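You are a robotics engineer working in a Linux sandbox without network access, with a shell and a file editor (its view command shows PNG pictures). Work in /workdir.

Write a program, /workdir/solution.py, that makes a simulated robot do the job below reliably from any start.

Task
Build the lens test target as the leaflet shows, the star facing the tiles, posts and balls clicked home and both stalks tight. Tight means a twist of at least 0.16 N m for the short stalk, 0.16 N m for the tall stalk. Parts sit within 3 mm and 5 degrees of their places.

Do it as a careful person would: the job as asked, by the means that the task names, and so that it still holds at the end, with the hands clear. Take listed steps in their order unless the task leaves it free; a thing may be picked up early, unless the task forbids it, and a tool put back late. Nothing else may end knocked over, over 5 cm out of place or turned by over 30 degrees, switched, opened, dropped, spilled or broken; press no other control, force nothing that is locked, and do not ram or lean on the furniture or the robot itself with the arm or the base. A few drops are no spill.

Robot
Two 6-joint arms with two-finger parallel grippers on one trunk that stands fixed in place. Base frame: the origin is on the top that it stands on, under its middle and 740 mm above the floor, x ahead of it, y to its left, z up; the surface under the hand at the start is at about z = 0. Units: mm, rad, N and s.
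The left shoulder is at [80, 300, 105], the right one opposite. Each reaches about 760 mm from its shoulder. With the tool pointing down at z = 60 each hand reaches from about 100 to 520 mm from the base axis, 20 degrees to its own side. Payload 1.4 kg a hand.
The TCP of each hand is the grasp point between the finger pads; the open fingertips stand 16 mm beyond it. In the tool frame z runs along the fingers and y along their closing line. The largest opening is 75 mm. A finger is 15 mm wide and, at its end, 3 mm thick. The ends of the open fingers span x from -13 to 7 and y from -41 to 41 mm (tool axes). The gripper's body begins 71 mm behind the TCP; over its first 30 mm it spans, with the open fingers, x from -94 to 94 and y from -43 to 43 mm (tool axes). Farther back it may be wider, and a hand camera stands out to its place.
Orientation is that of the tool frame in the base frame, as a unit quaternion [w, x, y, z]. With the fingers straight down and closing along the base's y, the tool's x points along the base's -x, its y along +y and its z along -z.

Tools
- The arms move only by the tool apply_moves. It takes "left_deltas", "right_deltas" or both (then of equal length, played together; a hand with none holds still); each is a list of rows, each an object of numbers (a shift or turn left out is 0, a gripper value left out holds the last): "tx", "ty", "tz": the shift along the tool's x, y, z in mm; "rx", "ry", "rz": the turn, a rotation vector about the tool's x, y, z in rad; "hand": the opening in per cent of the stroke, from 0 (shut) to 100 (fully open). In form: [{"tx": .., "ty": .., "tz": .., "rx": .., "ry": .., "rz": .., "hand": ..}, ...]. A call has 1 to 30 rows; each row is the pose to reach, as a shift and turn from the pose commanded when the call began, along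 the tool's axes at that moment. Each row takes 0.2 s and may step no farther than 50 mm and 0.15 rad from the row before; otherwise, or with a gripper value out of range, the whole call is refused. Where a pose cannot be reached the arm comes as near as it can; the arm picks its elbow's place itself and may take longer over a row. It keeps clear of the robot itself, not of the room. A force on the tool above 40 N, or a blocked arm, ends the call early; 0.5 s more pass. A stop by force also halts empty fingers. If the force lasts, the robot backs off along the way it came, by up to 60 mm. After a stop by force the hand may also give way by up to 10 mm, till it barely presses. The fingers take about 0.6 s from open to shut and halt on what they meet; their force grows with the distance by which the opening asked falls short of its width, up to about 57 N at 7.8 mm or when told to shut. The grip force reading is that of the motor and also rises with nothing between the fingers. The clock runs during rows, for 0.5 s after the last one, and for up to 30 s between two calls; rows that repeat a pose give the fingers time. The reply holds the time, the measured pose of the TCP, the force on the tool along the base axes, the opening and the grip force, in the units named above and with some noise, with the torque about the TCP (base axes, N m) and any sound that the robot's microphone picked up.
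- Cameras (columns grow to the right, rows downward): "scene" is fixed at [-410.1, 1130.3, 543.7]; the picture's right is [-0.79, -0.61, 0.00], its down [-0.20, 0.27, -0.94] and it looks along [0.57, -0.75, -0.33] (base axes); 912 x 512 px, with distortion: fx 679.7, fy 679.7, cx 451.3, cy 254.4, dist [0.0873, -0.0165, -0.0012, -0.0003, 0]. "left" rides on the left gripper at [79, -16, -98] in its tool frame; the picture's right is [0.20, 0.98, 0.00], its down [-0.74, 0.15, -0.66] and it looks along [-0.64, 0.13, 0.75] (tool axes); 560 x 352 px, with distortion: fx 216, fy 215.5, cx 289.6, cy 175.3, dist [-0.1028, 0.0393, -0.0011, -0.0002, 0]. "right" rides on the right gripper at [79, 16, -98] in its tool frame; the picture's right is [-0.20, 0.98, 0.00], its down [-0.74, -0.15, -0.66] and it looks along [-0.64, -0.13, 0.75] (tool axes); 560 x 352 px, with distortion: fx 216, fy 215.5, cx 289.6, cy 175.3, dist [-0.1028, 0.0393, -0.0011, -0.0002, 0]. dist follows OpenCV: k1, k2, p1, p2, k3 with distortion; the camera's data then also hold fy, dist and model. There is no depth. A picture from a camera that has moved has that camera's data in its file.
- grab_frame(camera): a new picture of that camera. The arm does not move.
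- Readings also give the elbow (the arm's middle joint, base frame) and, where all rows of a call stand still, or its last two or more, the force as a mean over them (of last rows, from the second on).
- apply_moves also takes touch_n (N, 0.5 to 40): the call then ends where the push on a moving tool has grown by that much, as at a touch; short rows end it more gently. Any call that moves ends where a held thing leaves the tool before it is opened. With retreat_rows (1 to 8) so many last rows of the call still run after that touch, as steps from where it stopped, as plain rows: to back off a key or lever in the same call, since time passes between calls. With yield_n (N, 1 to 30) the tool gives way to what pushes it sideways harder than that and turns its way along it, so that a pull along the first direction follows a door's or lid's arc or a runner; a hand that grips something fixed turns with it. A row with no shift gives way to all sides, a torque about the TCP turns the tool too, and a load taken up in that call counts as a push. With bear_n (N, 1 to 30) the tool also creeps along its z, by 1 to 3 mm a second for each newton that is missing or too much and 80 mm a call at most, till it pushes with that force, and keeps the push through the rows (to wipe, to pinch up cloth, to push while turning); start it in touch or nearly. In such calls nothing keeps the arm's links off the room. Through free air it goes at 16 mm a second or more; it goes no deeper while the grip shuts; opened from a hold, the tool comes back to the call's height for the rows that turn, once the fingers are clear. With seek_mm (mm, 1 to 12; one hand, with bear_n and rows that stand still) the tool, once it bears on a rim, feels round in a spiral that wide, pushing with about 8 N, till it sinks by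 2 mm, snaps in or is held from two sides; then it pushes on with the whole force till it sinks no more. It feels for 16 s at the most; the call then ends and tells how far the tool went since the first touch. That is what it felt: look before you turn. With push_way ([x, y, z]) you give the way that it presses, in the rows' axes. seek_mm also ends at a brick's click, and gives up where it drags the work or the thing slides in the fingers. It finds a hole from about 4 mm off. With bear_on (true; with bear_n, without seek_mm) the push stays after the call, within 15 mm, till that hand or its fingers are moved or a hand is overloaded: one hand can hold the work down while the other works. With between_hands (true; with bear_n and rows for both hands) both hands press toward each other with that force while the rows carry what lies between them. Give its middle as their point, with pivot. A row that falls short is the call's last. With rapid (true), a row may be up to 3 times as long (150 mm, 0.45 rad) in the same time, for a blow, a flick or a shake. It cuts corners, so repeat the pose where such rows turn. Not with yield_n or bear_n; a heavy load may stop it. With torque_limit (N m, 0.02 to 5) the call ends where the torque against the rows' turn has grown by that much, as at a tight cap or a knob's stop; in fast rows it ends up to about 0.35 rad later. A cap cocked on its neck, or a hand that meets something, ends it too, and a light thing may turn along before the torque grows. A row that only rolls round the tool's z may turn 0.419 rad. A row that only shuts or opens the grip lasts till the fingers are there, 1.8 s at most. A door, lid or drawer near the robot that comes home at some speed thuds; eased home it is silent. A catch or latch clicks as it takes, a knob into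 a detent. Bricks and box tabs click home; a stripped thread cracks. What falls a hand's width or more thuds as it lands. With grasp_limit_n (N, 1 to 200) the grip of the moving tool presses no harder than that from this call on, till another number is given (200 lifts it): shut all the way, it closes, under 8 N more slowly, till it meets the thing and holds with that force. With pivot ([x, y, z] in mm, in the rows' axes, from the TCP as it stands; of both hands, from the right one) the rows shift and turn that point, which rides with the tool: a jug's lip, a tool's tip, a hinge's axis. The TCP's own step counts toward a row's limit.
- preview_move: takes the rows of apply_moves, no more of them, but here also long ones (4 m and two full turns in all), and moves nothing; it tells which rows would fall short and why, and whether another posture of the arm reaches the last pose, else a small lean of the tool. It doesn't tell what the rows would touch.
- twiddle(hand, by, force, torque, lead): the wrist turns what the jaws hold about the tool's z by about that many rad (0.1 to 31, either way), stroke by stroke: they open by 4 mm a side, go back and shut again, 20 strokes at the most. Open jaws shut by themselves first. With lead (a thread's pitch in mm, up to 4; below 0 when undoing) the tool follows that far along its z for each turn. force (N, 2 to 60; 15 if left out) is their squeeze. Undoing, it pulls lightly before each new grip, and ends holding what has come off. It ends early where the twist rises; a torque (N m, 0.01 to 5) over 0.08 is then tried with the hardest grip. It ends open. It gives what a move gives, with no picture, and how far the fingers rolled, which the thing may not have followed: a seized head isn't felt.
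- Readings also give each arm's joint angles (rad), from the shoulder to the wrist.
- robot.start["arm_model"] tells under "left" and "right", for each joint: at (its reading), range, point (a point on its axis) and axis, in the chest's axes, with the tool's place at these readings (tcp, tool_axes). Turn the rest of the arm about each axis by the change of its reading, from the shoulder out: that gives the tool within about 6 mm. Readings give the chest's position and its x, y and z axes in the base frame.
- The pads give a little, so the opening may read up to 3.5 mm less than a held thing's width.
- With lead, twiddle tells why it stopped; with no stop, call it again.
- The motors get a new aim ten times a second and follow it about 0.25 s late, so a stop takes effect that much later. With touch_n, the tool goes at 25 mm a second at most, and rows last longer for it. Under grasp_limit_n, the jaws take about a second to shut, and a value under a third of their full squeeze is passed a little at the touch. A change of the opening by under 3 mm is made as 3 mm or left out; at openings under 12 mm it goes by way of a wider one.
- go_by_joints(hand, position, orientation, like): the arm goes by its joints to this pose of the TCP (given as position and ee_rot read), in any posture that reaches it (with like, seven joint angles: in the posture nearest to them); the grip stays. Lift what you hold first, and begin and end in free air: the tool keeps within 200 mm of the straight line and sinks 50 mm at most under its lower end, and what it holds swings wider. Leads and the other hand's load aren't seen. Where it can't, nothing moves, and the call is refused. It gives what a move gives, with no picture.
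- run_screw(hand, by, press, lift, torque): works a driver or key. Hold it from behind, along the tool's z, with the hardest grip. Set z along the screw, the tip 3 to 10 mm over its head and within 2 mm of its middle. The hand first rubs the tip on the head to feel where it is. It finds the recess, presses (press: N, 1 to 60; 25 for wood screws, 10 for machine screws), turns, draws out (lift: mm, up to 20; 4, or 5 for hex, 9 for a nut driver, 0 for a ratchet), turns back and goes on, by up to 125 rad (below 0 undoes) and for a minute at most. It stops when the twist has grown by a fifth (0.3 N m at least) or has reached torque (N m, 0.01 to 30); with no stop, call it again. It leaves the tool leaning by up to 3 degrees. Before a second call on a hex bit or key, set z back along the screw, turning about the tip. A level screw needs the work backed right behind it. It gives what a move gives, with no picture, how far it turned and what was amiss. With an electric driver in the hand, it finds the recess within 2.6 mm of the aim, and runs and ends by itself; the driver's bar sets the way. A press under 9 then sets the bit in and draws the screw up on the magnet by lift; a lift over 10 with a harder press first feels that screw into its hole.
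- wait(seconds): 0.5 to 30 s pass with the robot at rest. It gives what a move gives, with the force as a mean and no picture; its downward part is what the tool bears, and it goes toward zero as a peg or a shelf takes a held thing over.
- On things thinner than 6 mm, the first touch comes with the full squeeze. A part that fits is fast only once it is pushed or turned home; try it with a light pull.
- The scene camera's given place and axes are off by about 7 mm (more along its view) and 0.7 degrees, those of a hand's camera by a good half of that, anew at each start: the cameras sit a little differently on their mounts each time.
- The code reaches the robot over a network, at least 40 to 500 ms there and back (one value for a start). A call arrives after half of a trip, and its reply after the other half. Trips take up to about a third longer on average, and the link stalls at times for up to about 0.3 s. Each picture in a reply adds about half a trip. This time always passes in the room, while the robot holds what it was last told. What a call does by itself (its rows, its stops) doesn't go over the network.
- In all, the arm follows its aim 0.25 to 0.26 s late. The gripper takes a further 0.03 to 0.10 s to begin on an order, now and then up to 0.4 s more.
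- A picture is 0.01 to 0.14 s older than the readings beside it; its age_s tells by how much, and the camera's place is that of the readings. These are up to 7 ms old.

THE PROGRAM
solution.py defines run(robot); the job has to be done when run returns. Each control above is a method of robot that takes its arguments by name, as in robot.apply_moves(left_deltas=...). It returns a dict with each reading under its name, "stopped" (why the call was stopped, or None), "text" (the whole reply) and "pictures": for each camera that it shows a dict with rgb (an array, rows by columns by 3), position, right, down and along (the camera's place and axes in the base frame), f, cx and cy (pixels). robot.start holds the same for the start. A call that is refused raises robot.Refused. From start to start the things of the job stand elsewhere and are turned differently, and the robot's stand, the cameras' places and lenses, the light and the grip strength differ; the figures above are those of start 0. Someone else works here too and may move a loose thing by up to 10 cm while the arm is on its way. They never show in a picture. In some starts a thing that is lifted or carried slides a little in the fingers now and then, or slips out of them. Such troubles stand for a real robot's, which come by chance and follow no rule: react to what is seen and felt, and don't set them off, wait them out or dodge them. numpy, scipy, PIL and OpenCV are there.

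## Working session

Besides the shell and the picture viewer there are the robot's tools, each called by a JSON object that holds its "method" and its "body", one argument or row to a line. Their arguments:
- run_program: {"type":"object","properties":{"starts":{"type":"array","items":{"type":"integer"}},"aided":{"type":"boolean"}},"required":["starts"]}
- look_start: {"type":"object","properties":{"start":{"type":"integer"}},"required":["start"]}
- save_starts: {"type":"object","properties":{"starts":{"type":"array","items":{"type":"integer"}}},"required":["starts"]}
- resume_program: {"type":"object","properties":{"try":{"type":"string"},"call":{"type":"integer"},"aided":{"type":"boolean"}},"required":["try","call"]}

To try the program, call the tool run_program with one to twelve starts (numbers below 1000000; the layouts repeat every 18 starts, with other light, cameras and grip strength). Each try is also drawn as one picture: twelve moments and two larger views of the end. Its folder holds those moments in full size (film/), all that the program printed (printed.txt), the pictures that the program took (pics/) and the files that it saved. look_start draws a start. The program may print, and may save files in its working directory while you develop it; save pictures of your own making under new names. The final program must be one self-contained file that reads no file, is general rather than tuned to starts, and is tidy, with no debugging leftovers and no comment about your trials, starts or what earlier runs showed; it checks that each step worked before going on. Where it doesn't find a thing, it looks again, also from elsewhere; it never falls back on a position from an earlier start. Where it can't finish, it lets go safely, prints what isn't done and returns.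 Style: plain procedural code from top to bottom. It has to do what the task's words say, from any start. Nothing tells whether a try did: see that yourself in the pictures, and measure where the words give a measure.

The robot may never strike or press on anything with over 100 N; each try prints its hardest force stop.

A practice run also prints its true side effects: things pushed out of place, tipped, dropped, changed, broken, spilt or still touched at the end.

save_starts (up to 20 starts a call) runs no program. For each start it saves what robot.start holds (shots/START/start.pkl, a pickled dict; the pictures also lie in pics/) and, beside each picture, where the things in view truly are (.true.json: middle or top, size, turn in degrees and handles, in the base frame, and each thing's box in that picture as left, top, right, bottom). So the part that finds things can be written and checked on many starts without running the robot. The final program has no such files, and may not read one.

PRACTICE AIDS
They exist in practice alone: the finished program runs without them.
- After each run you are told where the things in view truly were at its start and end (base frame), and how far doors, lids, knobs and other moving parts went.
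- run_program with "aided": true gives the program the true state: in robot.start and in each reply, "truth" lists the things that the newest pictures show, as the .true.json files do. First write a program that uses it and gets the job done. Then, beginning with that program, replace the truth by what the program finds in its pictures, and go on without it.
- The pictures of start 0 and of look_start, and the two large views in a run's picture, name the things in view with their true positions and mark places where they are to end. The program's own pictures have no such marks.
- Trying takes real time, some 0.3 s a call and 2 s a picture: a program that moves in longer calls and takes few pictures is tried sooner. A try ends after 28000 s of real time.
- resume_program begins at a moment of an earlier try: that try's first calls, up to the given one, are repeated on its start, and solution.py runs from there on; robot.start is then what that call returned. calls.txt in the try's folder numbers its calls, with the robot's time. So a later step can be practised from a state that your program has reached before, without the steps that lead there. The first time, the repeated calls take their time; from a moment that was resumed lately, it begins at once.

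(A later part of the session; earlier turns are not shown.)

```bash
cd /workdir/src; cat 84_take.py 86_put.py
```

```text
# ---------------------------------------------------------------- taking a part

def spot_again(world, arm, part, loose):
    """Fits a part in a new close view and, if it lies loose, makes sure that it still is where it was."""
    view, prior = snap(world, arm), belief((2, 2, 0.6), (1, 1, 6)) if loose else belief(1.2, 1)
    starts = [shifted(part.at, aside * tool_now(arm)[:3, 1]) for aside in (0, -4, 4)]
    result = appraise(world, part, starts, [view], prior, 0.01, rounds=1)
    trace("spot", part.name, result.score, result.score and result.support, result.score and gap(result.at, part.at) / [1, 1, 1, DEG, DEG, DEG], view=view, items=[(part.form, getattr(result, "at", part.at))])  # dev
    if credible(part, result) and np.linalg.norm(carry(result.at, part.form.centre) - carry(part.at, part.form.centre)) < 9:
        part.at = nearest_alike(part, result.at, part.at)
    elif loose:
        raise Failed(f"the {part.name} is not where it was")


def pinch(world, arm, tool, width, name):
    """Takes the open fingers straight on to a tool pose and shuts them on something so wide. Else they open and draw back.
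    The joints' friction can feel like a touch, so the hand goes on after one for as long as it gets further."""
    opening = arm.width
    glide(world, arm, backed(tool, 24))
    settle(world, arm, backed(tool, 24), 1.6)
    left, before = 24, np.inf
    while 2.5 < left < before - 2:
        touched = glide(world, arm, tool, 5, touch_n=12)["stopped"]
        left, before = (inverse(tool_now(arm)) @ tool)[2, 3] if touched else 0, left
    if left <= 2.5:
        settle(world, arm, tool, 1.6)
        set_fingers(world, arm, 0)
        if max(width - 4.5, 1) < arm.width < width + 2.5:
            return
        set_fingers(world, arm, max(opening, arm.width + RELEASE_GAP))
    glide(world, arm, backed(tool, STANDOFF))
    raise Failed(f"the fingers did not get the {name}")


def grip(world, part, plan, loose):
    """Goes to a part, looks at it and shuts the fingers on it. Whether or not that works, its old pose no longer counts.
    A grip that fails is shunned from then on."""
    arm, tool, part.last = plan.arm, part.at @ plan.grip, part.at[:3, 3]
    part.shunned.append((arm.name, tool))
    try:
        travel(world, arm, joints_for(arm, backed(tool, STANDOFF))[0], plan.opening)
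        spot_again(world, arm, part, loose)
        tool = part.at @ plan.grip
        pinch(world, arm, tool, plan.width, part.name)
    finally:
        part.at = None
    part.shunned.pop()
    grasp = pose(-(inverse(tool) @ tool_now(arm))[:3, 3] * [1, 0, 1]) @ spin(EY, -gap(inverse(tool) @ tool_now(arm), np.eye(4))[4])
    arm.load, arm.held_width = part, arm.width
    arm.grasp = arm.taken = grasp @ plan.grasp


def check_hold(world, arm):
    fit_held(world, arm, [snap(world, arm)], tool_now(arm))
    arm.taken = arm.grasp


def let_go(world, arm):
    """Opens the fingers a little and draws them back off the part."""
    part, at = arm.load, held_pose(arm)
    set_fingers(world, arm, arm.width + 1 + RELEASE_GAP)
    arm.load = None
    glide(world, arm, backed(tool_now(arm), 30))
    return at


def lift(world, arm):
    """Lifts the gripped part. If it jams in its holder, the hand yields to the side force and tries again."""
    part, low = arm.load, tool_now(arm)
    for _ in range(4):
        drive_to(world, arm, shifted(low, LIFT * EZ), 9)
        if tool_now(arm)[2, 3] > low[2, 3] + LIFT - 10:
            return
        trace("JAM", arm.force, gap(tool_now(arm), low)[:3])  # dev
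        aside = np.clip(0.3 * arm.force * [1, 1, 0], -3, 3)
        drive_to(world, arm, low, 9)
        low = shifted(low, aside)
    let_go(world, arm)
    raise Failed(f"the {part.name} did not come along")


def take(world, part, plan):
    park(world, world.arms[OTHER[plan.arm.name]])
    grip(world, part, plan, not in_holder(world, part, part.at[:3, 3]))
    lift(world, plan.arm)
    check_hold(world, plan.arm)


def hand_over(world, giver, at, second):
    """Passes what one hand holds to the other, at this pose and to this one of its grips."""
    part, taker = giver.load, world.arms[OTHER[giver.name]]
    travel(world, giver, joints_for(giver, at @ inverse(giver.grasp))[0])
    check_hold(world, giver)
    part.at, tool, width = held_pose(giver), part.grips.at[second], part.grips.width[second]
    part.at = nearest_alike(part, part.at, at)
    grip(world, part, Record(arm=taker, grip=tool, grasp=inverse(tool), width=width, opening=width + WIDE_GAP), False)
    let_go(world, giver)
    park(world, giver)
    check_hold(world, taker)
    return taker
# ---------------------------------------------------------------- putting a part down or in

def holding(arm):
    """The present grip, as a list of one."""
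    return Record(at=inverse(arm.grasp)[None], width=np.array([arm.width + 1]), cost=0, ease=2.5)


def carry_to(world, arm, at):
    travel(world, arm, joints_for(arm, at @ inverse(arm.grasp))[0])


def aim_held(world, arm, at, pace=4):
    """In touch with something: aims the held part at a true pose."""
    drive_to(world, arm, at @ inverse(arm.grasp), pace)


def set_down(world, arm, planned):
    """Puts the held part on the table: at the planned spot, if there is one and the hand reaches it, else at a free one."""
    part, best = arm.load, (np.inf, None)
    spots = (spot for rest in part.rests for spot in itertools.islice(free_spots(world, part, rest), 60))
    for spot in itertools.chain([] if planned is None else [planned], spots):
        poses = turned_alike(part, spot) if part.form.round_z else spot[None]
        costs = put_costs(world, arm, part, holding(arm), poses, HOVER)[:, 0]
        best = min(best, (costs.min(), poses[costs.argmin()]), key=lambda pair: pair[0])
        if best[0] < (100 if spot is planned else 2.5):
            break
    cost, spot = best
    if not np.isfinite(cost):
        raise Failed(f"there is no place to put the {part.name} down")
    carry_to(world, arm, shifted(spot, HOVER * EZ))
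    check_hold(world, arm)
    for height in (4, -2):
        creep(world, arm, shifted(spot, height * EZ))
    aim_held(world, arm, shifted(spot, max(height_over(arm, spot), 0) * EZ))
    part.at = settled(world, part, let_go(world, arm))


def call_witness(world, arm):
    """Brings the other hand's camera to where it shows best what the holding hand's camera cannot."""
    other, part, at = world.arms[OTHER[arm.name]], arm.load, held_pose(arm)
    joints, cameras = viewpoints(world, other, at[:3, 3], 170, 420)
    blind = unit((tool_now(arm) @ arm.mount)[:3, 3] - at[:3, 3])
    points = part_spheres(part.form, at)[:, :3]
    points = points[points[:, 2] < points[:, 2].min() + 30]
    merits = []
    for camera in cameras:
        sight = camera[:3, 3] - at[:3, 3]
        seen = unscreened(Record(at=camera), points, arm_shapes(arm) + world.trunk).mean()
        across = 1 - max((unit(sight) @ blind) ** 2, (unit(sight) @ at[:3, 1]) ** 2 * (part.kind in ("chart", "rail")))
        merits.append(seen ** 3 * across * np.interp(unit(sight)[2], (0.15, 0.4, 0.6, 1), (0.1, 1, 1, 0.2)) / np.linalg.norm(sight))
    for index in np.argsort(merits)[::-1][:3]:
        if route(world, other, other.joints, joints[index], hand_spheres(other.name, other.width), obstacles_for(world, other)) is not None:
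            travel(world, other, joints[index], 13)
            return [other]
    return []


def line_up(world, arm, seat, witnesses):
    """Looks at the held part and its seat (a pose on the base). Gives the seat's pose as this arm's readings have it."""
    views = [snap(world, one) for one in [arm] + witnesses]
    patch = anchor(world, views)
    fit_held(world, arm, views, patch @ tool_now(arm))
    if witnesses: trace("witness", view=views[1], items=[(gauge(world)[0], world.base), (arm.load.form, patch @ held_pose(arm))])  # dev
    return inverse(patch) @ nearest_alike(arm.load, world.base @ seat, patch @ held_pose(arm))


def height_over(arm, seat):
    """How high the held part is over its seat, with what the links give way unread under its push."""
    at, (_, points, axes) = held_pose(arm), arm_chain(arm.name, arm.joints)
    give = (np.cross(at[:3, 3] - points, EZ) * axes).sum(1) ** 2 @ LINK_GIVE / 1000
    trace("over", gap(at, seat) / [1, 1, 1, DEG, DEG, DEG], "F", arm.force, "->", at[2, 3] - seat[2, 3] + give * max(arm.force[2] - 2, 0))  # dev
    return at[2, 3] - seat[2, 3] + give * max(arm.force[2] - 2, 0)


def creep(world, arm, at):
    """Lowers the held part to a pose, mending half of what it is off, as the arm's steps scatter."""
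    miss = gap(at, held_pose(arm))
    trace("  creep", miss / [1, 1, 1, DEG, DEG, DEG])  # dev
    glide(world, arm, nudge(held_pose(arm), miss * [0.6, 0.6, 1, 0.7, 0.7, 0.7]) @ inverse(arm.grasp), 3)


def enter(world, arm, goal, entry, depth):
    """Tries to lower the held part so deep into the mouth of its seat, and else lifts it off the rim again."""
    glide(world, arm, shifted(goal, (entry + 8) * EZ) @ inverse(arm.grasp))
    for height in (6, 4, 2, -depth):
        creep(world, arm, shifted(goal, (entry + height) * EZ))
    if height_over(arm, goal) < entry - depth / 2:
        return True
    drive_to(world, arm, shifted(true_tool(arm, arm.aim, arm.play), (depth + 7) * EZ))
    return False


def sink(world, arm, goal, entry):
    """Takes the entered part all the way down, and tells whether it got there. Posts and balls are pressed to make them click."""
    part, snaps = arm.load, world.snaps
    for height in np.linspace(held_pose(arm)[2, 3] - goal[2, 3], -2.5, 2 + int(entry / 24))[1:]:
        aim_held(world, arm, shifted(goal, height * EZ))
        if height_over(arm, goal) > max(height, 0) + 5:
            break
    if part.kind in ("post", "ball"):
        press(world, arm, goal @ inverse(arm.grasp), goal[:3, 3], (5, 10, 14, 18, 22) if part.kind == "post" else (5, 10))
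        aim_held(world, arm, goal, 8)
        part.fast = world.snaps > snaps
        home = part.fast or height_over(arm, goal) < 4
    else:
        stuck = shifted(goal, height_over(arm, goal) * EZ)
        if height_over(arm, goal) > 2.3:
            press(world, arm, stuck @ inverse(arm.grasp), stuck[:3, 3], (3, 6))
        home = height_over(arm, goal) < 2.3
    aim_held(world, arm, goal if home else shifted(goal, (entry + 8) * EZ), 8)
    height_over(arm, goal)  # dev
    return home


def roll_range(world, arm, seat):
    """The longest run of clockwise turns of a stalk on its stud that the hand can follow."""
    turns = -np.arange(144) * 5 * DEG
    free = put_costs(world, arm, arm.load, holding(arm), seat @ spin(EZ, turns[:72]), STUD_HEIGHT + HOVER)[:, 0] < 4
    runs = [list(run) for clear, run in itertools.groupby(range(144), lambda index: free[index % 72]) if clear]
    return turns[max(runs, key=len, default=[0])[:36]]


def run_down(world, arm, goal, entry):
    """Screws the entered stalk down by its shaft, stroke by stroke, till the twist rises twice in a row."""
    turns, opening = roll_range(at_rest(world), arm, goal), arm.width + 9
    trace("range", turns[[0, -1]] / DEG)  # dev
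    if np.ptp(turns) < 15 * DEG:
        raise Failed(f"there is no room to turn the {arm.load.name}")
    poses = shifted(goal, (entry - THREAD_LEAD_IN) * EZ) @ spin(EZ, turns)
    aim_held(world, arm, poses[0])
    rows = spaced(arm, joints_for(arm, poses @ inverse(arm.grasp))[0], 10)
    rows, stops = np.vstack([joints_for(arm, poses[0] @ inverse(arm.grasp))[0], rows]), 0
    for turned in np.arange(0, 7, np.ptp(turns) / (2 * np.pi)):
        reply = send(world, arm, rows[1:], start=arm.aim, **({"torque_limit": 0.18} if turned > 3 else {}))
        trace("stroke", turned, reply[arm.name + "_moment"][2], reply["stopped"], gap(held_pose(arm), goal)[:3], arm.force)  # dev
        stops = stops + 1 if reply["stopped"] else 0
        if stops == 2:
            break
        set_fingers(world, arm, opening)
        send(world, arm, rows[np.abs(rows - arm.aim).sum(1).argmin()::-1], start=arm.aim)
        set_fingers(world, arm, 0)
    return True


def insert(world, arm, seat):
    """Lowers the held part into its seat; seat may be a pose above it, from which the part slides home.
    Where it meets the rim, both hands look again and it is tried a little to each side."""
    part, witnesses = arm.load, []
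    entry = (world.base @ part.seat)[2, 3] + ENTRY[part.kind] - seat[2, 3]
    depth, finish = min(entry - 0.5, 9), sink
    if part.kind == "stalk":
        seat, depth, finish = seat @ spin(EZ, roll_range(at_rest(world), arm, seat)[0]), THREAD_LEAD_IN, run_down
    carry_to(world, arm, shifted(seat, (entry + HOVER) * EZ))
    seat = inverse(world.base) @ seat
    for attempt in range(16):
        if attempt in (7, 13) or not witnesses and attempt in (0, 1, 4)[part.kind == "tile":]:
            witnesses = call_witness(world, arm) or witnesses
        if attempt < 2 or attempt % 3 == 1:
            goal = line_up(world, arm, seat, witnesses)
        aside = 0.6 * np.sqrt(max(attempt - 1, 0)) * np.array([np.cos(2.4 * attempt), np.sin(2.4 * attempt), np.sin(1.7 * attempt)])
        tried = nudge(goal, np.r_[aside[:2], 0, 0, 0, 0.4 * aside[2] / part.form.radius])
        if enter(world, arm, tried, entry, depth) and finish(world, arm, tried, entry):
            return
    raise Failed(f"the {part.name} does not go in")
```

```bash
cd /workdir/src; cat 88_finish.py 90_run.py
```

```text
# ---------------------------------------------------------------- checking a part and making it fast

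def sits_home(world, part, views):
    """Whether the views show the part in its place; None if they show too little of that place."""
    seat, screens = nearest_alike(part, world.base @ part.seat, part.at), known_things(world, part)
    home = fit_shape(part.form, seat, views, (3, 2, 2), belief(0.6, 0.8), None, screens, 0.5)
    if home.count < 25:
        return None
    entry = min(ENTRY[part.kind], 13)
    starts = [home.at] + [nudge(seat, (x, y, entry, 0, 0, 0)) for x, y in ((0, 0), (3, 3), (3, -3), (-3, 3), (-3, -3))]
    free = fits(part.form, starts, views, (6, 4, 3, 2), belief(4, 7), None, screens)
    miss = gap(free.at @ pose(part.form.centre), nearest_alike(part, seat, free.at) @ pose(part.form.centre))
    trace("seated", part.name, home.support, home.count, "free", free.support, miss / [1, 1, 1, DEG, DEG, DEG], view=views[0], items=[(part.form, free.at), (part.form, home.at)])  # dev
    near = np.linalg.norm(miss[:3]) < 3 and np.linalg.norm(miss[3:]) < 5 * DEG
    return bool(home.support > 0.48 and (near or home.support > 0.75 * free.support))


def check_seated(world, part, views):
    """Makes sure from these anchored views, or in doubt from new ones all round, that a part sits in its place.
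    Else it counts as lying loose somewhere near."""
    for _ in range(2):
        if views and sits_home(world, part, views):
            return
        views = look_round(world, part.at[:3, 3])
        anchor(world, views)
    if sits_home(world, part, views) is False:
        part.placed, part.at, part.last = False, None, part.at[:3, 3]
        raise Failed(f"the {part.name} does not sit in its place")


def approach(world, part, paths, stations, opening):
    """Brings the better hand up to the best of several paths of tool poses, given in the frame of a part on the base.
    Gives that arm, and that path as the arm's readings have it."""
    arms = list(world.arms.values())
    costs = np.array([strain(at_rest(world), arm, part, part.at @ stations, np.full(len(paths), opening)) for arm in arms])
    costs += 3 * (1 + paths[:, 0, 2, 2]) + world.dice.uniform(0, 0.2, costs.shape)
    which, best = np.unravel_index(costs.argmin(), costs.shape)
    trace("approach", arms[which].name, costs.min(), paths[best, 0, :3, 2])  # dev
    if not np.isfinite(costs.min()):
        raise Failed(f"no hand gets at the {part.name}")
    park(world, arms[1 - which])
    travel(world, arms[which], joints_for(arms[which], backed(part.at @ paths[best, 0], STANDOFF))[0], opening)
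    patch = anchor(world, [snap(world, arms[which])])
    return arms[which], inverse(patch) @ part.at @ paths[best]


def push_home(world, part):
    """Presses a post or a ball from above with the fingertips, one on each side of its top, till it clicks."""
    top = (POST_HEIGHT if part.kind == "post" else BALL_MIDDLE + 18) * EZ
    grips = np.array([grip[0] for grip in pinches((0,), 0, [(*top, 14.6, 0)], range(-30, 31, 10))])
    paths = (turned_alike(part, np.eye(4))[:, None] @ grips).reshape(-1, 1, 4, 4)
    arm, (tool,) = approach(world, part, paths, np.concatenate([paths, backed(paths, STANDOFF)], 1), 12)
    snaps = world.snaps
    glide(world, arm, shifted(tool, 6 * EZ))
    settle(world, arm, shifted(tool, 6 * EZ), 1.4)
    glide(world, arm, tool, 3)
    press(world, arm, tool, carry(tool, (-1, 0, 14.6)), range(4, 37, 4))
    drive_to(world, arm, shifted(tool, 25 * EZ), 12)
    part.fast = world.snaps > snaps
    if not part.fast:
        check_seated(world, part, [])
        raise Failed(f"the {part.name} does not click home")


def tighten(world, part):
    """Takes a stalk by its knurled foot and turns it in small steps, till the twist shows that it is tight."""
    grips = np.array([grip[0] for grip in pinches((0,), FOOT_WIDTH, [(0, 0, 9, 9, 0)], range(-40, 41, 10))])
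    grips = grips[room(carry(grips, BODY_SPHERES[:, :3]), BODY_SPHERES[:, 3], [(part.form, np.eye(4))]) > 8]
    steps, opening = spin(EZ, -np.arange(16) * 3 * DEG), FOOT_WIDTH + 12
    paths = (turned_alike(part, np.eye(4))[:, None, None] @ steps @ grips[:, None]).reshape(-1, len(steps), 4, 4)
    stations = np.concatenate([paths[:, ::5], backed(paths[:, ::5], 18), backed(paths[:, ::15], STANDOFF)], 1)
    arm, path = approach(world, part, paths, stations, opening)
    rows = joints_for(arm, path)[0]
    pinch(world, arm, path[0], FOOT_WIDTH, part.name)
    for _ in range(10):
        set_fingers(world, arm, opening)
        drive(world, arm, rows[0], 2)
        idle = np.mean([drive(world, arm, row, 2)[arm.name + "_moment"][2] for row in rows[1:3]])
        set_fingers(world, arm, 0)
        twists = []
        while len(twists) < len(rows) - 3 and max(twists, default=0) < 2 * TIGHT:
            twists.append(drive(world, arm, rows[3 + len(twists)], 2)[arm.name + "_moment"][2] - idle)
        set_fingers(world, arm, opening)
        trace("twists", idle, np.array(twists) * 100)  # dev
        part.fast = max(twists) >= 2 * TIGHT or np.median(twists) > 1.25 * TIGHT
        if part.fast:
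            break
        send(world, arm, rows[-3::-2], start=arm.aim)
    glide(world, arm, backed(tool_now(arm), 30))
    if not part.fast:
        raise Failed(f"the {part.name} does not get tight")
    print(f"The {part.name} took a twist of {max(twists):.2f} N m.")


# ---------------------------------------------------------------- the job

FASTENINGS = {"post": push_home, "ball": push_home, "stalk": tighten}


def holder_of(world, part):
    return next((arm for arm in world.arms.values() if arm.load is part), None)


def move_part(world, part):
    """Takes a part one stage on: into its seat, or to where it can be gripped for that.
    A part that is still held after a mishap is put down for a new grip; only the chart cannot be."""
    for arm in world.arms.values():
        calibrate(arm)
    afresh = holder_of(world, part) is not None and part.kind != "chart"
    if holder_of(world, part) is None:
        if part.at is None:
            find(world, part)
        part.plan = plan_for(world, part)
        trace("PLAN", part.name, part.plan.arm.name, part.plan.cost, "spot" if part.plan.spot is not None else "meet" if part.plan.meeting is not None else "direct", part.plan.grip[:3, 3], part.plan.grip[:3, 2])  # dev
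        take(world, part, part.plan)
    arm, plan = holder_of(world, part), part.plan
    if plan.meeting is not None and arm is plan.arm and not afresh:
        arm = hand_over(world, arm, plan.meeting, plan.second)
    (cost,), (seat,) = seat_costs(at_rest(world), arm, part, holding(arm))
    park(world, world.arms[OTHER[arm.name]])
    if afresh or plan.spot is not None or not np.isfinite(cost):
        set_down(world, arm, plan.spot)
        return
    insert(world, arm, seat)
    let_go(world, arm)
    part.placed, part.at = True, nearest_alike(part, world.base @ part.seat, seat)
    if not part.fast:
        views = [snap(world, one) for one in world.arms.values() if one is arm or not is_parked(one)]
        anchor(world, views)
        check_seated(world, part, views)


def build_in(world, part):
    """Puts a part in its place and makes it fast, starting over after each mishap."""
    for _ in range(10):
        _save(world, part.name)  # dev
        try:
            if not part.placed:
                move_part(world, part)
            if part.placed and not part.fast and part.kind in FASTENINGS:
                FASTENINGS[part.kind](world, part)
            if part.placed:
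                return
        except (Failed, world.robot.Refused) as trouble:
            print(f"While working on the {part.name}: {trouble}.")
            trace("TROUBLE", part.name, trouble)  # dev
    raise Failed(f"the {part.name} could not be put in")


def survey(world):
    """Finds the base and the parts."""
    rise(world)
    views = [view for arm in world.arms.values() for view in tour(world, arm)]
    park(world, world.arms["right"])
    take_stock(world, views)
    take_stock_again(world, views + [view for hand in ("right", "left") for view in study_base(world, world.arms[hand])])


def stand_clear(world):
    """Puts down whatever the hands still hold and parks both arms."""
    for arm in world.arms.values():
        with contextlib.suppress(Failed, world.robot.Refused):
            if arm.load:
                set_down(world, arm, None)
        with contextlib.suppress(Failed, world.robot.Refused):
            park(world, arm)


def inspect(world):
    """Looks at the finished target from all round, and tells whether the parts that only rest in it are still there."""
    views = look_round(world, carry(world.base, 30 * EZ))
    anchor(world, views)
    for part in world.parts:
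        if not part.fast:
            with contextlib.suppress(Failed):
                check_seated(world, part, views)
    return all(part.placed for part in world.parts)


def run(robot):
    world = new_world(robot)
    try:
        survey(world)
        for _ in range(2):
            for part in world.parts:
                build_in(world, part)
            if inspect(world):
                break
    except (Failed, robot.Refused) as trouble:
        print(f"Stopped: {trouble}.")
    stand_clear(world)
    missing = [part.name for part in world.parts if not part.placed or part.kind in FASTENINGS and not part.fast]
    print("Not done: " + ", ".join(missing) + "." if missing else "The lens test target is built.")
```

```bash
cd /workdir/src; cat 30_shapes.py 32_parts.py 55_clearance.py 60_motion.py
```

```text
# ---------------------------------------------------------------- the gripper

def camera_mount(hand):
    side = SIDE[hand]
    along = unit(np.array([-0.643, 0.1335 * side, 0.7542]))
    right = unit(np.cross(along, EZ))
    return pose([78.6, -16.3 * side, -98], np.array([right, np.cross(along, right), along]).T)


BLADE = [(6, -0.2, 15), (6, 2.7, 15), (-7.4, -0.2, 13.9), (-7.4, 2.7, 13.9), (6, -0.2, -11.8), (6, 7.5, -11.8),
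         (6, 3.3, -61.9), (6, 7.5, -61.9), (-74.4, 3.7, -61.9), (-74.4, 7.7, -61.9)]
WEDGE = [(6, 7.5, -11.8), (6, 5.5, -11.8), (-14, 1.8, -11.8), (6, 25.2, -54.1), (-50, 24.2, -54.1)]


@functools.lru_cache(maxsize=None)
def fingers_at(hand, tenths):
    solids = [block((-85, -5), (-45, 45), (-90, -70), spacing=None)]
    for side in (1, -1):
        carriage = side == SIDE[hand]
        z, y = (-64, 22.5) if carriage else (-61.9, 25.1)
        pieces = [BLADE, WEDGE + [(6, y, z), (6, 4.3, z), (-62, 3.8, z), (-62, 25.1, z)]]
        if carriage:
            pieces.append(list(itertools.product((6.5, -40), (-35.4, y), (z, -70))))
        solids += [solid((np.array(corners) + tenths / 20 * EY) * [1, side, 1], shade=1) for corners in pieces]
    for piece in solids:
        piece.edges[:, 12] = 0
    return shape(solids, silhouette=True)


def fingers(hand, width):
    """The fingers' shape in the tool frame at an opening."""
    return fingers_at(hand, round(10 * width))


# ---------------------------------------------------------------- the parts and their seats on the base

BASE_TOP, MAT_TOP, POCKET = 28.0, 8.0, 6.0
TILE_ROWS = (("black", "grey", "white"), ("yellow", "purple", "teal"), ("blue", "green", "red"))
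TILE_PLACES = {colour: (18 - 46 * row, 46 * column - 46) for row, colours in enumerate(TILE_ROWS)
               for column, colour in enumerate(colours)}
SOCKETS = {"right": (80, -85), "left": (80, 85)}
STUDS = {"short": (-68, 112.6), "tall": (5, 112.6)}
STALK_HEIGHTS = {"short": 45.0, "tall": 80.0}
RAMP_PLACE = (-35, -114)
FOOT_WIDTH, THREAD_LEAD_IN, TIGHT = 25.6, 6.5, 0.16
SOCKET_HEIGHT, STUD_HEIGHT, POST_HEIGHT, BALL_MIDDLE = 12.0, 10.0, 118.0, 26.4

# Mean and spread of brightness, redness, blueness and roughness (see tints).
COLOURS = {
    "mat": ((0, 0, 0, 0), (0.35, 0.025, 0.03, 0.03)),
    "table": ((-0.1, 0.14, -0.19, 0), (0.35, 0.035, 0.045, 0.03)),
    "white": ((0.18, -0.04, 0.11, 0.02), (0.2, 0.04, 0.05, 0.06)),
    "grey": ((-0.45, -0.04, 0.13, 0.02), (0.25, 0.04, 0.06, 0.05)),
    "black": ((-1.4, -0.02, 0.09, 0.08), (0.45, 0.08, 0.13, 0.12)),
    "yellow": ((-0.15, 0.13, -1.4, 0.02), (0.4, 0.08, 0.35, 0.08)),
    "purple": ((-0.9, 0.62, 0.82, 0.04), (0.4, 0.2, 0.25, 0.1)),
    "teal": ((-0.25, -1.15, 0.19, 0.03), (0.4, 0.35, 0.15, 0.1)),
    "blue": ((-0.85, -0.33, 0.85, 0.04), (0.4, 0.18, 0.25, 0.1)),
    "green": ((-0.35, -0.78, -0.53, 0.03), (0.4, 0.25, 0.2, 0.1)),
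    "red": ((-1.1, 1.08, 0.05, 0.04), (0.4, 0.25, 0.18, 0.1)),
    "orange": ((-0.45, 0.59, -0.55, 0.03), (0.35, 0.1, 0.2, 0.08)),
    "walnut": ((-0.85, 0.28, -0.35, 0.03), (0.35, 0.08, 0.12, 0.06)),
    "brass": ((-0.5, 0.23, -0.95, 0.08), (0.45, 0.08, 0.3, 0.08)),
    "steel": ((-0.5, 0, 0.02, 0.06), (0.3, 0.04, 0.05, 0.06)),
    "mirror": ((-0.38, 0.01, 0.03, 0.11), (0.35, 0.06, 0.1, 0.04)),
    "scale": ((0.12, -0.03, 0.09, 0.07), (0.35, 0.05, 0.07, 0.08)),
    "print": ((-0.35, -0.02, 0.08, 0.09), (0.3, 0.03, 0.04, 0.07)),
}

BASE = shape([block((-100, 100), (-150, 150), (-16.3, 0), 0.4, spacing=6, shade=1)]
             + [block((x - 12.3, x + 12.3), (y - 14.4, y + 14.4), (0, SOCKET_HEIGHT), 0.5, spacing=4) for x, y in SOCKETS.values()]
             + [drum([(0, 2.9), (STUD_HEIGHT, 2.9)], place) for place in STUDS.values()],
             [rim(oblong(x, y, 0, 29.4, 29.4), POCKET) for x, y in TILE_PLACES.values()]
             + [rim(oblong(*RAMP_PLACE, 0, 101.3, 37.3), POCKET)]
             + [rim(oblong(x, y, SOCKET_HEIGHT, 16.9, 21), SOCKET_HEIGHT) for x, y in SOCKETS.values()])
MAT = shape([block((-185, 135), (-420, 420), (-BASE_TOP, MAT_TOP - BASE_TOP), spacing=8)])
LEAFLET = shape([solid([(x + 0.28 * z, y, z - BASE_TOP) for x in (143, 260) for y in (-205, 205) for z in (0, 285)], spacing=500)])
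# Other things may lie on the table beyond the ends of the mat.
OUTSKIRTS = shape([block((-200, 400), y, (-BASE_TOP, 60), spacing=5000) for y in ((-1200, -570), (570, 1200))])
TABLE = shape([block((-2000, 2000), (-2000, 2000), (-500, 0), spacing=5000)])
HOLDER_PLACES = {"right post": (40, -265), "left post": (40, -200), "star chart": (102, -270)}
HOLDERS = shape([block((x - a, x + a), (y - b, y + b), (MAT.high[2], MAT.high[2] + height), 0.4)
                 for (x, y), (a, b, height) in zip(HOLDER_PLACES.values(), [(14, 15.5, 11.5)] * 2 + [(7.5, 87.5, 14)])])

TILES = {colour: shape([block((-13.95, 13.95), (-13.95, 13.95), (0, 17.9), 0.8, colour=colour)]) for colour in TILE_PLACES}
POST = shape([block(x, (-9.9, 9.9), (0, POST_HEIGHT), 0.4, spacing=4, colour="steel") for x in ((2.65, 8), (-8, -2.65))]
             + [block((-3, 3), (-4.8, 4.8), (0, POST_HEIGHT - 0.1), spacing=8, colour="steel"),
                drum([(POST_HEIGHT - 1, 3), (129.3, 3), (130.8, 1.8)])])
CHART = shape([block((-2, 2), (-79, 79), (0, 102), 0.4, spacing=3, colour="print")])
RAIL = shape([block((-10, 10), (-100, 100), (0, 12), 0.5, spacing=3, colour="orange")],
             [rim(ring(3.7, 12, (0, y), 16), 12) for y in (-85, 85)])
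SLOPE = pose((0, 0, 43.2), turn(-np.arctan(0.503) * EY))
RAMP = shape([prism([(-49.9, 0), (49.9, 0), (49.9, 68.2), (-49.9, 18)], 18.05, spacing=3),
              prism([(-49, 0), (49, 0), (49, 45), (-49, 2)], 17.8, spacing=None, colour="walnut"),
              prism([(-49, 18), (-47, 15), (49, 63), (49, 67)], 15, spacing=None, colour="scale")],
             [mark(carry(SLOPE, oblong(0.5, 0, 0.4, 109.3, 32.6)), 1)]
             + [mark(carry(SLOPE, oblong(0.5 + 25.05 * line, -7, 0.4, 1.25, 14)), -1) for line in range(-2, 3)])
STALKS = {kind: shape([drum([(0, 12.8), (14, 12.8)], bevel=0.5, colour=colour), drum([(13, 6.45), (top, 6.45)], colour=colour),
                       drum([(top - 1, 3), (top + 7.7, 3), (top + 8.9, 2)])], round_z=True)
          for (kind, top), colour in zip(STALK_HEIGHTS.items(), ("brass", "black"))}
BALLS = {colour: shape([globe(BALL_MIDDLE * EZ, 18.95, colour), drum([(0, 9), (14, 9)], colour="black")], round_z=True)
         for colour in ("mirror", "grey")}


def new_part(kind, name, form, seat, rests, turns):
    """seat: its pose on the base. rests: the tilts (rotation vectors in degrees) in which it can lie.
    turns: in how many ways about z it fits its seat."""
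    return Record(kind=kind, name=name, form=form, seat=pose(seat), rests=pose(rot=turn(np.array(rests) * DEG)), turns=turns,
                  at=None, last=None, plan=None, shunned=[], placed=False, fast=False)


def new_parts():
    """The parts in the order of the leaflet."""
    upright, over_x, over_y = (0, 0, 0), (90, 0, 0), (0, 90, 0)
    parts = [new_part("tile", colour + " tile", TILES[colour], (x, y, -POCKET), [upright, over_x], 4)
             for colour, (x, y) in TILE_PLACES.items()]
    parts += [new_part("post", side + " post", POST, (x, y, 0), [upright, over_x, over_y], 2) for side, (x, y) in SOCKETS.items()]
    x = SOCKETS["left"][0]
    parts += [new_part("chart", "star chart", CHART, (x, 0, SOCKET_HEIGHT), [upright], 1),
              new_part("rail", "rail", RAIL, (x, 0, POST_HEIGHT), [upright, over_y], 2),
              new_part("ramp", "ramp", RAMP, (*RAMP_PLACE, -POCKET), [upright, over_x, (-90, 0, 0)], 1)]
    parts += [new_part("stalk", kind + " stalk", STALKS[kind], (x, y, 0), [upright, (0, lying, 0)], 24)
              for (kind, (x, y)), lying in zip(STUDS.items(), (101.5, 95.5))]
    parts += [new_part("ball", colour + " ball", BALLS[colour], (*STUDS[kind], STALK_HEIGHTS[kind]), [(0, 77, 0), upright], 24)
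              for colour, kind in zip(BALLS, STUDS)]
    return parts


# ---------------------------------------------------------------- keeping clear

def finger_spheres():
    spheres = []
    for z in (14, 8, 1, -6, -13, -22, -32, -43, -54, -65):
        back, outer = 0.884 * z - 19.8, np.interp(z, (-54, -12, 15), (25.2, 7.5, 2.7))
        for x in np.linspace(6, back, 2 + int(-back / 14)):
            spheres += [(x, y, z, np.interp(z, (-50, 0), (3.5, 1))) for y in (0, outer)]
    return np.array(spheres)


FINGER_SPHERES = finger_spheres()
BODY_SPHERES = np.array([(x, y, z, 11) for x in (-1, -22, -44, -66, -85) for y in (-36, -18, 0, 18, 36) for z in (-75,)]
                        + [(x, y, -90, 14) for x in (-14, -76) for y in (-32, 0, 32)]
                        + [(-44, 0, z, 36) for z in (-110, -140, -170)]
                        + [(x, 0, z, 15) for x, z in ((0, -130), (22, -125), (44, -118), (62, -112))], float)
PEDESTAL = shape([drum([(0, 45), (135, 45)]), solid(np.vstack([oblong(0, 0, z, 84, 214) for z in (0, 8)] + [ring(45, 75, count=8)]), spacing=500)])
POLE = shape([drum([(0, 52), (75, 52)]), solid(np.vstack([ring(30, 70, count=8), ring(30, 900, (-120, 0), 8)]), spacing=500)])


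def hand_spheres(hand, width, load=None):
    """Rows of centre and radius that cover the gripper and its load (a shape and its pose), in the tool frame."""
    finger = FINGER_SPHERES + [0, width / 2, 0, 0]
    spheres = [finger, finger * [1, -1, 1, 1], BODY_SPHERES, [(84, -16 * SIDE[hand], -105, 24)]]
    return np.vstack(spheres + ([] if load is None else [part_spheres(*load)]))


def part_spheres(form, at):
    cells = np.unique(np.floor(form.point / 9 + 0.01), axis=0, return_index=True)[1]
    spheres = np.vstack([np.c_[form.point, form.bevel][cells]] + [np.r_[s.corners[0], s.bevel] for s in form.solids if s.ball])
    return np.c_[carry(at, spheres[:, :3]), spheres[:, 3]]


LINK_RADII = np.array([44, 44, 50, 46, 40, 36, 36, 36, 40, 36, 38])


def link_centres(hand, joints):
    """The centres of spheres that cover the upper arm, the cranked forearm and the motor that stands out from the wrist."""
    _, points, axes = arm_chain(hand, joints)
    shoulder, elbow, knuckle, wrist = (points[..., index:index + 1, :] for index in range(1, 5))
    crank, shares = np.cross(unit(knuckle - elbow), axes[..., 2:3, :]), np.linspace(0.05, 1, 6)[:, None]
    return np.concatenate([shoulder + (elbow - shoulder) * [[0.5], [0.75], [1]],
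                           elbow + (knuckle - elbow) * shares + 58 * crank * (1 - shares),
                           wrist + (knuckle - wrist) * [[0.5], [0]] + axes[..., 4:5, :] * [[35], [58]]], -2)


def distances(form, points, far):
    """How far points in a shape's frame lie outside it, up to far."""
    result = np.full(len(points), float(far))
    near = np.flatnonzero(((points > form.low - far) & (points < form.high + far)).all(1))
    for piece in form.solids if len(near) else ():
        close = near[((points[near] > piece.low - far) & (points[near] < piece.high + far)).all(1)]
        if piece.ball:
            outside = np.linalg.norm(points[close] - piece.corners[0], axis=1) - piece.bevel
        else:
            outside = (points[close] @ piece.planes[:, :3].T + piece.planes[:, 3]).max(1)
        result[close] = np.minimum(result[close], outside)
    return result


def room(centres, radii, obstacles, enough=25):
    """The least gap between each set of spheres and the obstacles (pairs of shape and pose), up to enough."""
    flat, far = centres.reshape(-1, 3), enough + radii.max()
    least = np.full(len(flat), float(far))
    middle = (flat.min(0) + flat.max(0)) / 2
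    spread = np.linalg.norm(flat.max(0) - middle)
    for form, at in obstacles:
        if np.linalg.norm(carry(at, form.centre) - middle) < spread + form.radius + far:
            least = np.minimum(least, distances(form, carry(inverse(at), flat), far))
    return np.minimum((least.reshape(centres.shape[:-1]) - radii).min(-1), enough)


def arm_room(arm, joints, spheres, obstacles, enough=25):
    """The least gap that the arm and the spheres on its tool keep from the obstacles and from the upper arm."""
    tool, points, _ = arm_chain(arm.name, joints)
    upper = unit(points[..., 2:3, :] - points[..., 1:2, :])
    away = carry(tool, spheres[:, :3]) - points[..., 1:2, :]
    away -= upper * np.clip((away * upper).sum(-1, keepdims=True), 0, 264)
    own = (np.linalg.norm(away, axis=-1) - spheres[:, 3] - 45).min(-1)
    hand = room(carry(true_tool(arm, joints), spheres[:, :3]), spheres[:, 3], obstacles, enough)
    return np.minimum(np.minimum(own, hand), room(link_centres(arm.name, joints), LINK_RADII, obstacles, enough))


def tool_now(arm):
    return true_tool(arm, arm.joints, arm.play)


def held_pose(arm):
    return tool_now(arm) @ arm.grasp


def arm_shapes(arm):
    """An arm as pairs of shape and pose: its links, then its gripper."""
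    wrist = np.array([(-44, 0, -165, 44), (-44, 0, -115, 46), (0, 0, -128, 18), (35, 0, -122, 20), (84, -16 * SIDE[arm.name], -105, 30)])
    links = [globe(centre, radius) for centre, radius in zip(link_centres(arm.name, arm.joints), LINK_RADII)]
    gripper = fingers(arm.name, arm.width).solids + [globe(sphere[:3], sphere[3]) for sphere in wrist]
    return [(shape(links), np.eye(4)), (shape(gripper), tool_now(arm))]


def loose_things(world, without=None):
    return [(part.form, part.at) for part in world.parts if part.at is not None and part is not without]


def obstacles_for(world, arm, without=None):
    other = world.arms[OTHER[arm.name]]
    load = [(other.load.form, held_pose(other))] if other.load and other.load is not without else []
    return world.floors + world.fixtures + loose_things(world, without) + load + arm_shapes(other)


# ---------------------------------------------------------------- moving

ROW_KEYS = ("tx", "ty", "tz", "rx", "ry", "rz")
STROKE = 75.0
PLAY = 0.002
LONGEST_LEAD = 75.0
# How far each joint's motor and its link give way, in rad for each N m.
MOTOR_GIVE = 1 / np.array([200, 380, 500, 12, 14, 12])
LINK_GIVE = np.array([0.08, 0.08, 0.09, 0.35, 0.6, 0.3]) * DEG
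# Joints of the right arm (the left mirrors them) that keep it out of the way, and that hold its hand high over its side.
PARKED = np.array([-1.2, -0.6, 2.0, 1.2, 0.0, 0.0])
RAISED = np.array([0.1, -0.5, 1.8, 1.2, 0.0, 0.0])


def mirrored(hand, joints):
    return joints * np.array([-SIDE[hand], 1, 1, 1, -SIDE[hand], -SIDE[hand]])


def take_up_play(arm, first_joint):
    arm.play = float(np.clip(arm.play + (first_joint - arm.joints[0]) / PLAY, -1, 1))


def note(world, reply):
    """Keeps the readings of a reply."""
    for arm in world.arms.values():
        joints = read_joints(arm.name, reply)
        take_up_play(arm, joints[0])
        arm.joints, arm.width, arm.force = joints, reply[arm.name + "_width"], np.array(reply[arm.name + "_force"])
    world.snaps += "snap" in reply.get("text", "")
    return reply


def send(world, arm, path, opening=None, start=None, **options):
    """One call that takes the arm through rows of joints. They count from its readings, unless a start is given."""
    local = inverse(arm_chain(arm.name, arm.joints if start is None else start)[0]) @ arm_chain(arm.name, np.asarray(path))[0]
    rows = [dict(zip(ROW_KEYS, step.tolist())) for step in gap(local, np.eye(4))]
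    if opening is not None:
        rows = [dict(row, hand=float(np.clip(100 * opening / STROKE, 0, 100))) for row in rows]
    reply = note(world, world.robot.apply_moves(**{arm.name + "_deltas": rows}, **options))
    arm.aim = arm.joints if reply["stopped"] else path[-1]
    for one in world.arms.values():
        if one.load and one.width < one.held_width / 2:
            part, one.load = one.load, None
            part.at, part.last = None, tool_now(one)[:3, 3]
            raise Failed(f"the {part.name} slipped out of the fingers")
    return reply


def glide(world, arm, goal, pace=14, opening=None, **options):
    """Takes the tool straight to a true pose."""
    start = tool_now(arm)
    step = gap(goal, start)
    count = int(max(np.linalg.norm(step[:3]) / pace, np.linalg.norm(step[3:]) / 0.08)) + 1
    tools = nudge(start, np.linspace(0, 1, count + 1)[1:, None] * step)
    swivel = joints_for(arm, goal, arm.play)[0][0] - arm.joints[0]
    joints, margin = joints_for(arm, tools, np.clip(arm.play + 4 * swivel / PLAY, -1, 1))
    if margin.min() < -0.02 or count > 30:
        raise Failed(f"the {arm.name} arm does not reach there")
    return send(world, arm, joints, opening, **options)


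def settle(world, arm, goal, within):
    """Corrects the soft arm until the tool lies so near to a true pose, or till something is in its way."""
    for _ in range(5):
        miss = gap(goal, tool_now(arm))
        trace("  settle", miss[:3], miss[3:] / DEG)  # dev
        if np.linalg.norm(miss * [1, 1, 0.5, 40, 40, 40]) < within or np.linalg.norm(arm.force) > 13:
            return
        glide(world, arm, nudge(tool_now(arm), 0.65 * miss))


def set_fingers(world, arm, opening):
    """Opens or shuts the fingers, and leaves the arm's aim as it is."""
    return send(world, arm, [arm.aim], opening, start=arm.aim)


def drive(world, arm, joints, count):
    """In touch with something: takes the arm's aim to these joints, wherever the tool itself stays."""
    return send(world, arm, np.linspace(arm.aim, joints, count + 1)[1:], start=arm.aim)


def drive_to(world, arm, tool, pace=4):
    """In touch with something: aims the tool at a true pose."""
    joints = joints_for(arm, tool, arm.play)[0]
    step = gap(*arm_chain(arm.name, np.array([joints, arm.aim]))[0])
    return drive(world, arm, joints, min(30, int(max(np.linalg.norm(step[:3]) / pace, np.linalg.norm(step[3:]) / 0.05)) + 1))


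def press(world, arm, tool, point, forces):
    """Presses straight down on a point from a tool pose with each of the forces, till something snaps.
    The soft joints are aimed beyond that pose by as much as they give way, so that the tool keeps it."""
    home, snaps = joints_for(arm, tool, arm.play)[0], world.snaps
    held, points, axes = arm_chain(arm.name, home)
    torques, trim = (np.cross(point - points, -EZ) * axes).sum(1) / 1000, np.zeros(6)
    for force in forces:
        wanted = home + force * torques * LINK_GIVE
        aim = wanted + force * torques * MOTOR_GIVE + trim
        if np.linalg.norm(gap(arm_chain(arm.name, aim)[0], held)[:3]) > LONGEST_LEAD:
            break
        reply = drive(world, arm, aim, 4)
        trim[3:] += (wanted - arm.joints)[3:]
        trace("  press", force, arm.force, "joints off", (arm.joints - wanted) * 1000, "trim", trim[3:] * 1000, "lead", np.linalg.norm(gap(arm_chain(arm.name, aim)[0], held)[:3]))  # dev
        if world.snaps > snaps or reply["stopped"] or np.linalg.norm(arm.force) > 34:
            break


def spaced(arm, curve, pace):
    """Rows along a dense curve of joints that start and end gently; pace is the longest step in mm."""
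    tools = arm_chain(arm.name, curve)[0]
    steps = gap(tools[1:], tools[:-1])
    effort = np.max([np.linalg.norm(steps[:, :3], axis=1) / pace, np.linalg.norm(steps[:, 3:], axis=1) / 0.135,
                     np.abs(np.diff(curve, axis=0)).max(1) / 0.2], 0)
    done = np.r_[0, np.cumsum(effort + 1e-9)]
    count = int(np.ceil(done[-1])) + (2 if done[-1] > 1 else 0)
    strides = np.minimum(1, 0.45 * np.minimum(np.arange(count) + 1, count - np.arange(count)))
    while strides.sum() < done[-1] and count > 1:
        strides = np.insert(strides, count // 2, 1)
    marks = np.cumsum(strides) / strides.sum() * done[-1]
    return np.stack([np.interp(marks, done, column) for column in curve.T], -1)


def follow(world, arm, curve, opening=None, pace=42):
    """Follows a curve of joints through free air."""
    marks = spaced(arm, curve, pace)
    for piece in np.array_split(marks, 1 + (len(marks) - 1) // 22):
        rows = spaced(arm, np.vstack([arm.joints, piece]), pace)
        reply = send(world, arm, rows, opening)
        miss = gap(arm_chain(arm.name, rows[-1])[0], arm_chain(arm.name, arm.joints)[0])
        if reply["stopped"] or np.linalg.norm(miss[:3]) > 20 or np.linalg.norm(miss[3:]) > 0.15:
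            raise Failed(f"the {arm.name} arm was held up ({reply['stopped'] or 'it fell short'})")


def bezier(corners, count):
    share = np.linspace(0, 1, count)[:, None]
    return np.hstack([(1 - share) ** 3, 3 * share * (1 - share) ** 2, 3 * share ** 2 * (1 - share), share ** 3]) @ corners


def within_range(joints):
    return np.clip(joints, JOINT_LOW + 0.05, JOINT_HIGH - 0.05)


def displaced(arm, joints, shift):
    return within_range(arm_solve(arm.name, shifted(arm_chain(arm.name, joints)[0], shift))[0])


def way_out(arm, joints, spheres, obstacles):
    """The direction, from straight up to straight back, in which the hand best gets clear."""
    back = -arm_chain(arm.name, joints)[0][:3, 2]
    ways = unit(np.array([EZ, EZ + back, back]))
    rows = displaced(arm, joints, ways[:, None] * np.array([10, 20, 35, 55])[:, None])
    return ways[np.argmax(arm_room(arm, rows, spheres, obstacles, 16).sum(1) - [0, 0.5, 1])]


def route(world, arm, start, goal, spheres, obstacles):
    """A curve of joints that keeps well clear, but for its ends, or None.
    The best of some arches is bent further at random for as long as it comes too near to something."""
    first, last = arm_room(arm, np.array([start, goal]), spheres, obstacles)
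    leave, arrive = (way_out(arm, joints, spheres, obstacles) for joints in (start, goal))
    arches = [(0, 0, 0.33), (50, 50, 0.2), (90, 90, 0), (160, 160, 0.1), (160, 40, 0), (40, 160, 0), (160, 160, 0), (260, 260, 0)]
    best = Record(cost=np.inf)
    for attempt in range(100):
        if attempt < len(arches):
            rise, fall, share = arches[attempt]
            middle = np.array([displaced(arm, start + share * (goal - start), rise * leave),
                               displaced(arm, goal + share * (start - goal), fall * arrive)])
        else:
            middle = within_range(best.middle + world.dice.normal(size=(2, 6)) * [1, 1, 1, 1.6, 1.6, 2] * world.dice.uniform(0.02, 0.3))
        curve = bezier(np.vstack([start, middle, goal]), 200)
        rows = spaced(arm, curve, 10)
        ways = np.cumsum(np.linalg.norm(np.diff(arm_chain(arm.name, np.vstack([start, rows]))[0][:, :3, 3], axis=0), axis=1))
        wanted = np.minimum(16, np.minimum(first + 0.15 * ways, last + 0.15 * (ways[-1] - ways)) - 1.5)
        gaps = arm_room(arm, rows, spheres, obstacles)
        lacks = np.maximum(wanted - gaps, 0)
        clear = lacks.max() < 6 and gaps.min() > min(first, last, 5) - 2 and np.abs(curve[:, 4]).max() < 1.4
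        cost = (lacks ** 2).sum() + 100 * (not clear) + ways[-1] / 100
        if cost < best.cost:
            best = Record(cost=cost, middle=middle, curve=curve if clear else None)
        if clear and not lacks.any():
            return curve
    return best.curve


def get_clear(world, arm, spheres, obstacles):
    """Draws the empty hand out from among things, till these spheres on its tool have room."""
    way = way_out(arm, arm.joints, hand_spheres(arm.name, arm.width), obstacles)
    rows = displaced(arm, arm.joints, way * np.arange(0, 121, 10)[:, None])
    count = arm_room(arm, rows, spheres, obstacles, 8).argmax()
    if count:
        trace("get clear", count)  # dev
        follow(world, arm, np.vstack([arm.joints, rows[1:count + 1]]))


def travel(world, arm, goal, opening=None):
    """Takes an arm, with what it holds, to these joints round all known things, if need be by way of a higher pose."""
    obstacles = obstacles_for(world, arm)
    spheres = hand_spheres(arm.name, opening or arm.width, arm.load and (arm.load.form, arm.grasp))
    if opening is not None:
        get_clear(world, arm, spheres, obstacles)
    ends = [displaced(arm, joints, 70 * way_out(arm, joints, spheres, obstacles)) for joints in (arm.joints, goal)]
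    for stops in ([], ends, [mirrored(arm.name, RAISED)]):
        curves = []
        for start, end in itertools.pairwise([arm.joints, *stops, goal]):
            curves.append(route(world, arm, start, end, spheres, obstacles))
            if curves[-1] is None:
                break
        else:
            trace("travel", arm.name, len(stops)) if stops else None  # dev
            for curve in curves:
                follow(world, arm, curve, opening, 34 if arm.load else 42)
            return
    raise NoWay(f"there is no clear way for the {arm.name} arm")
```

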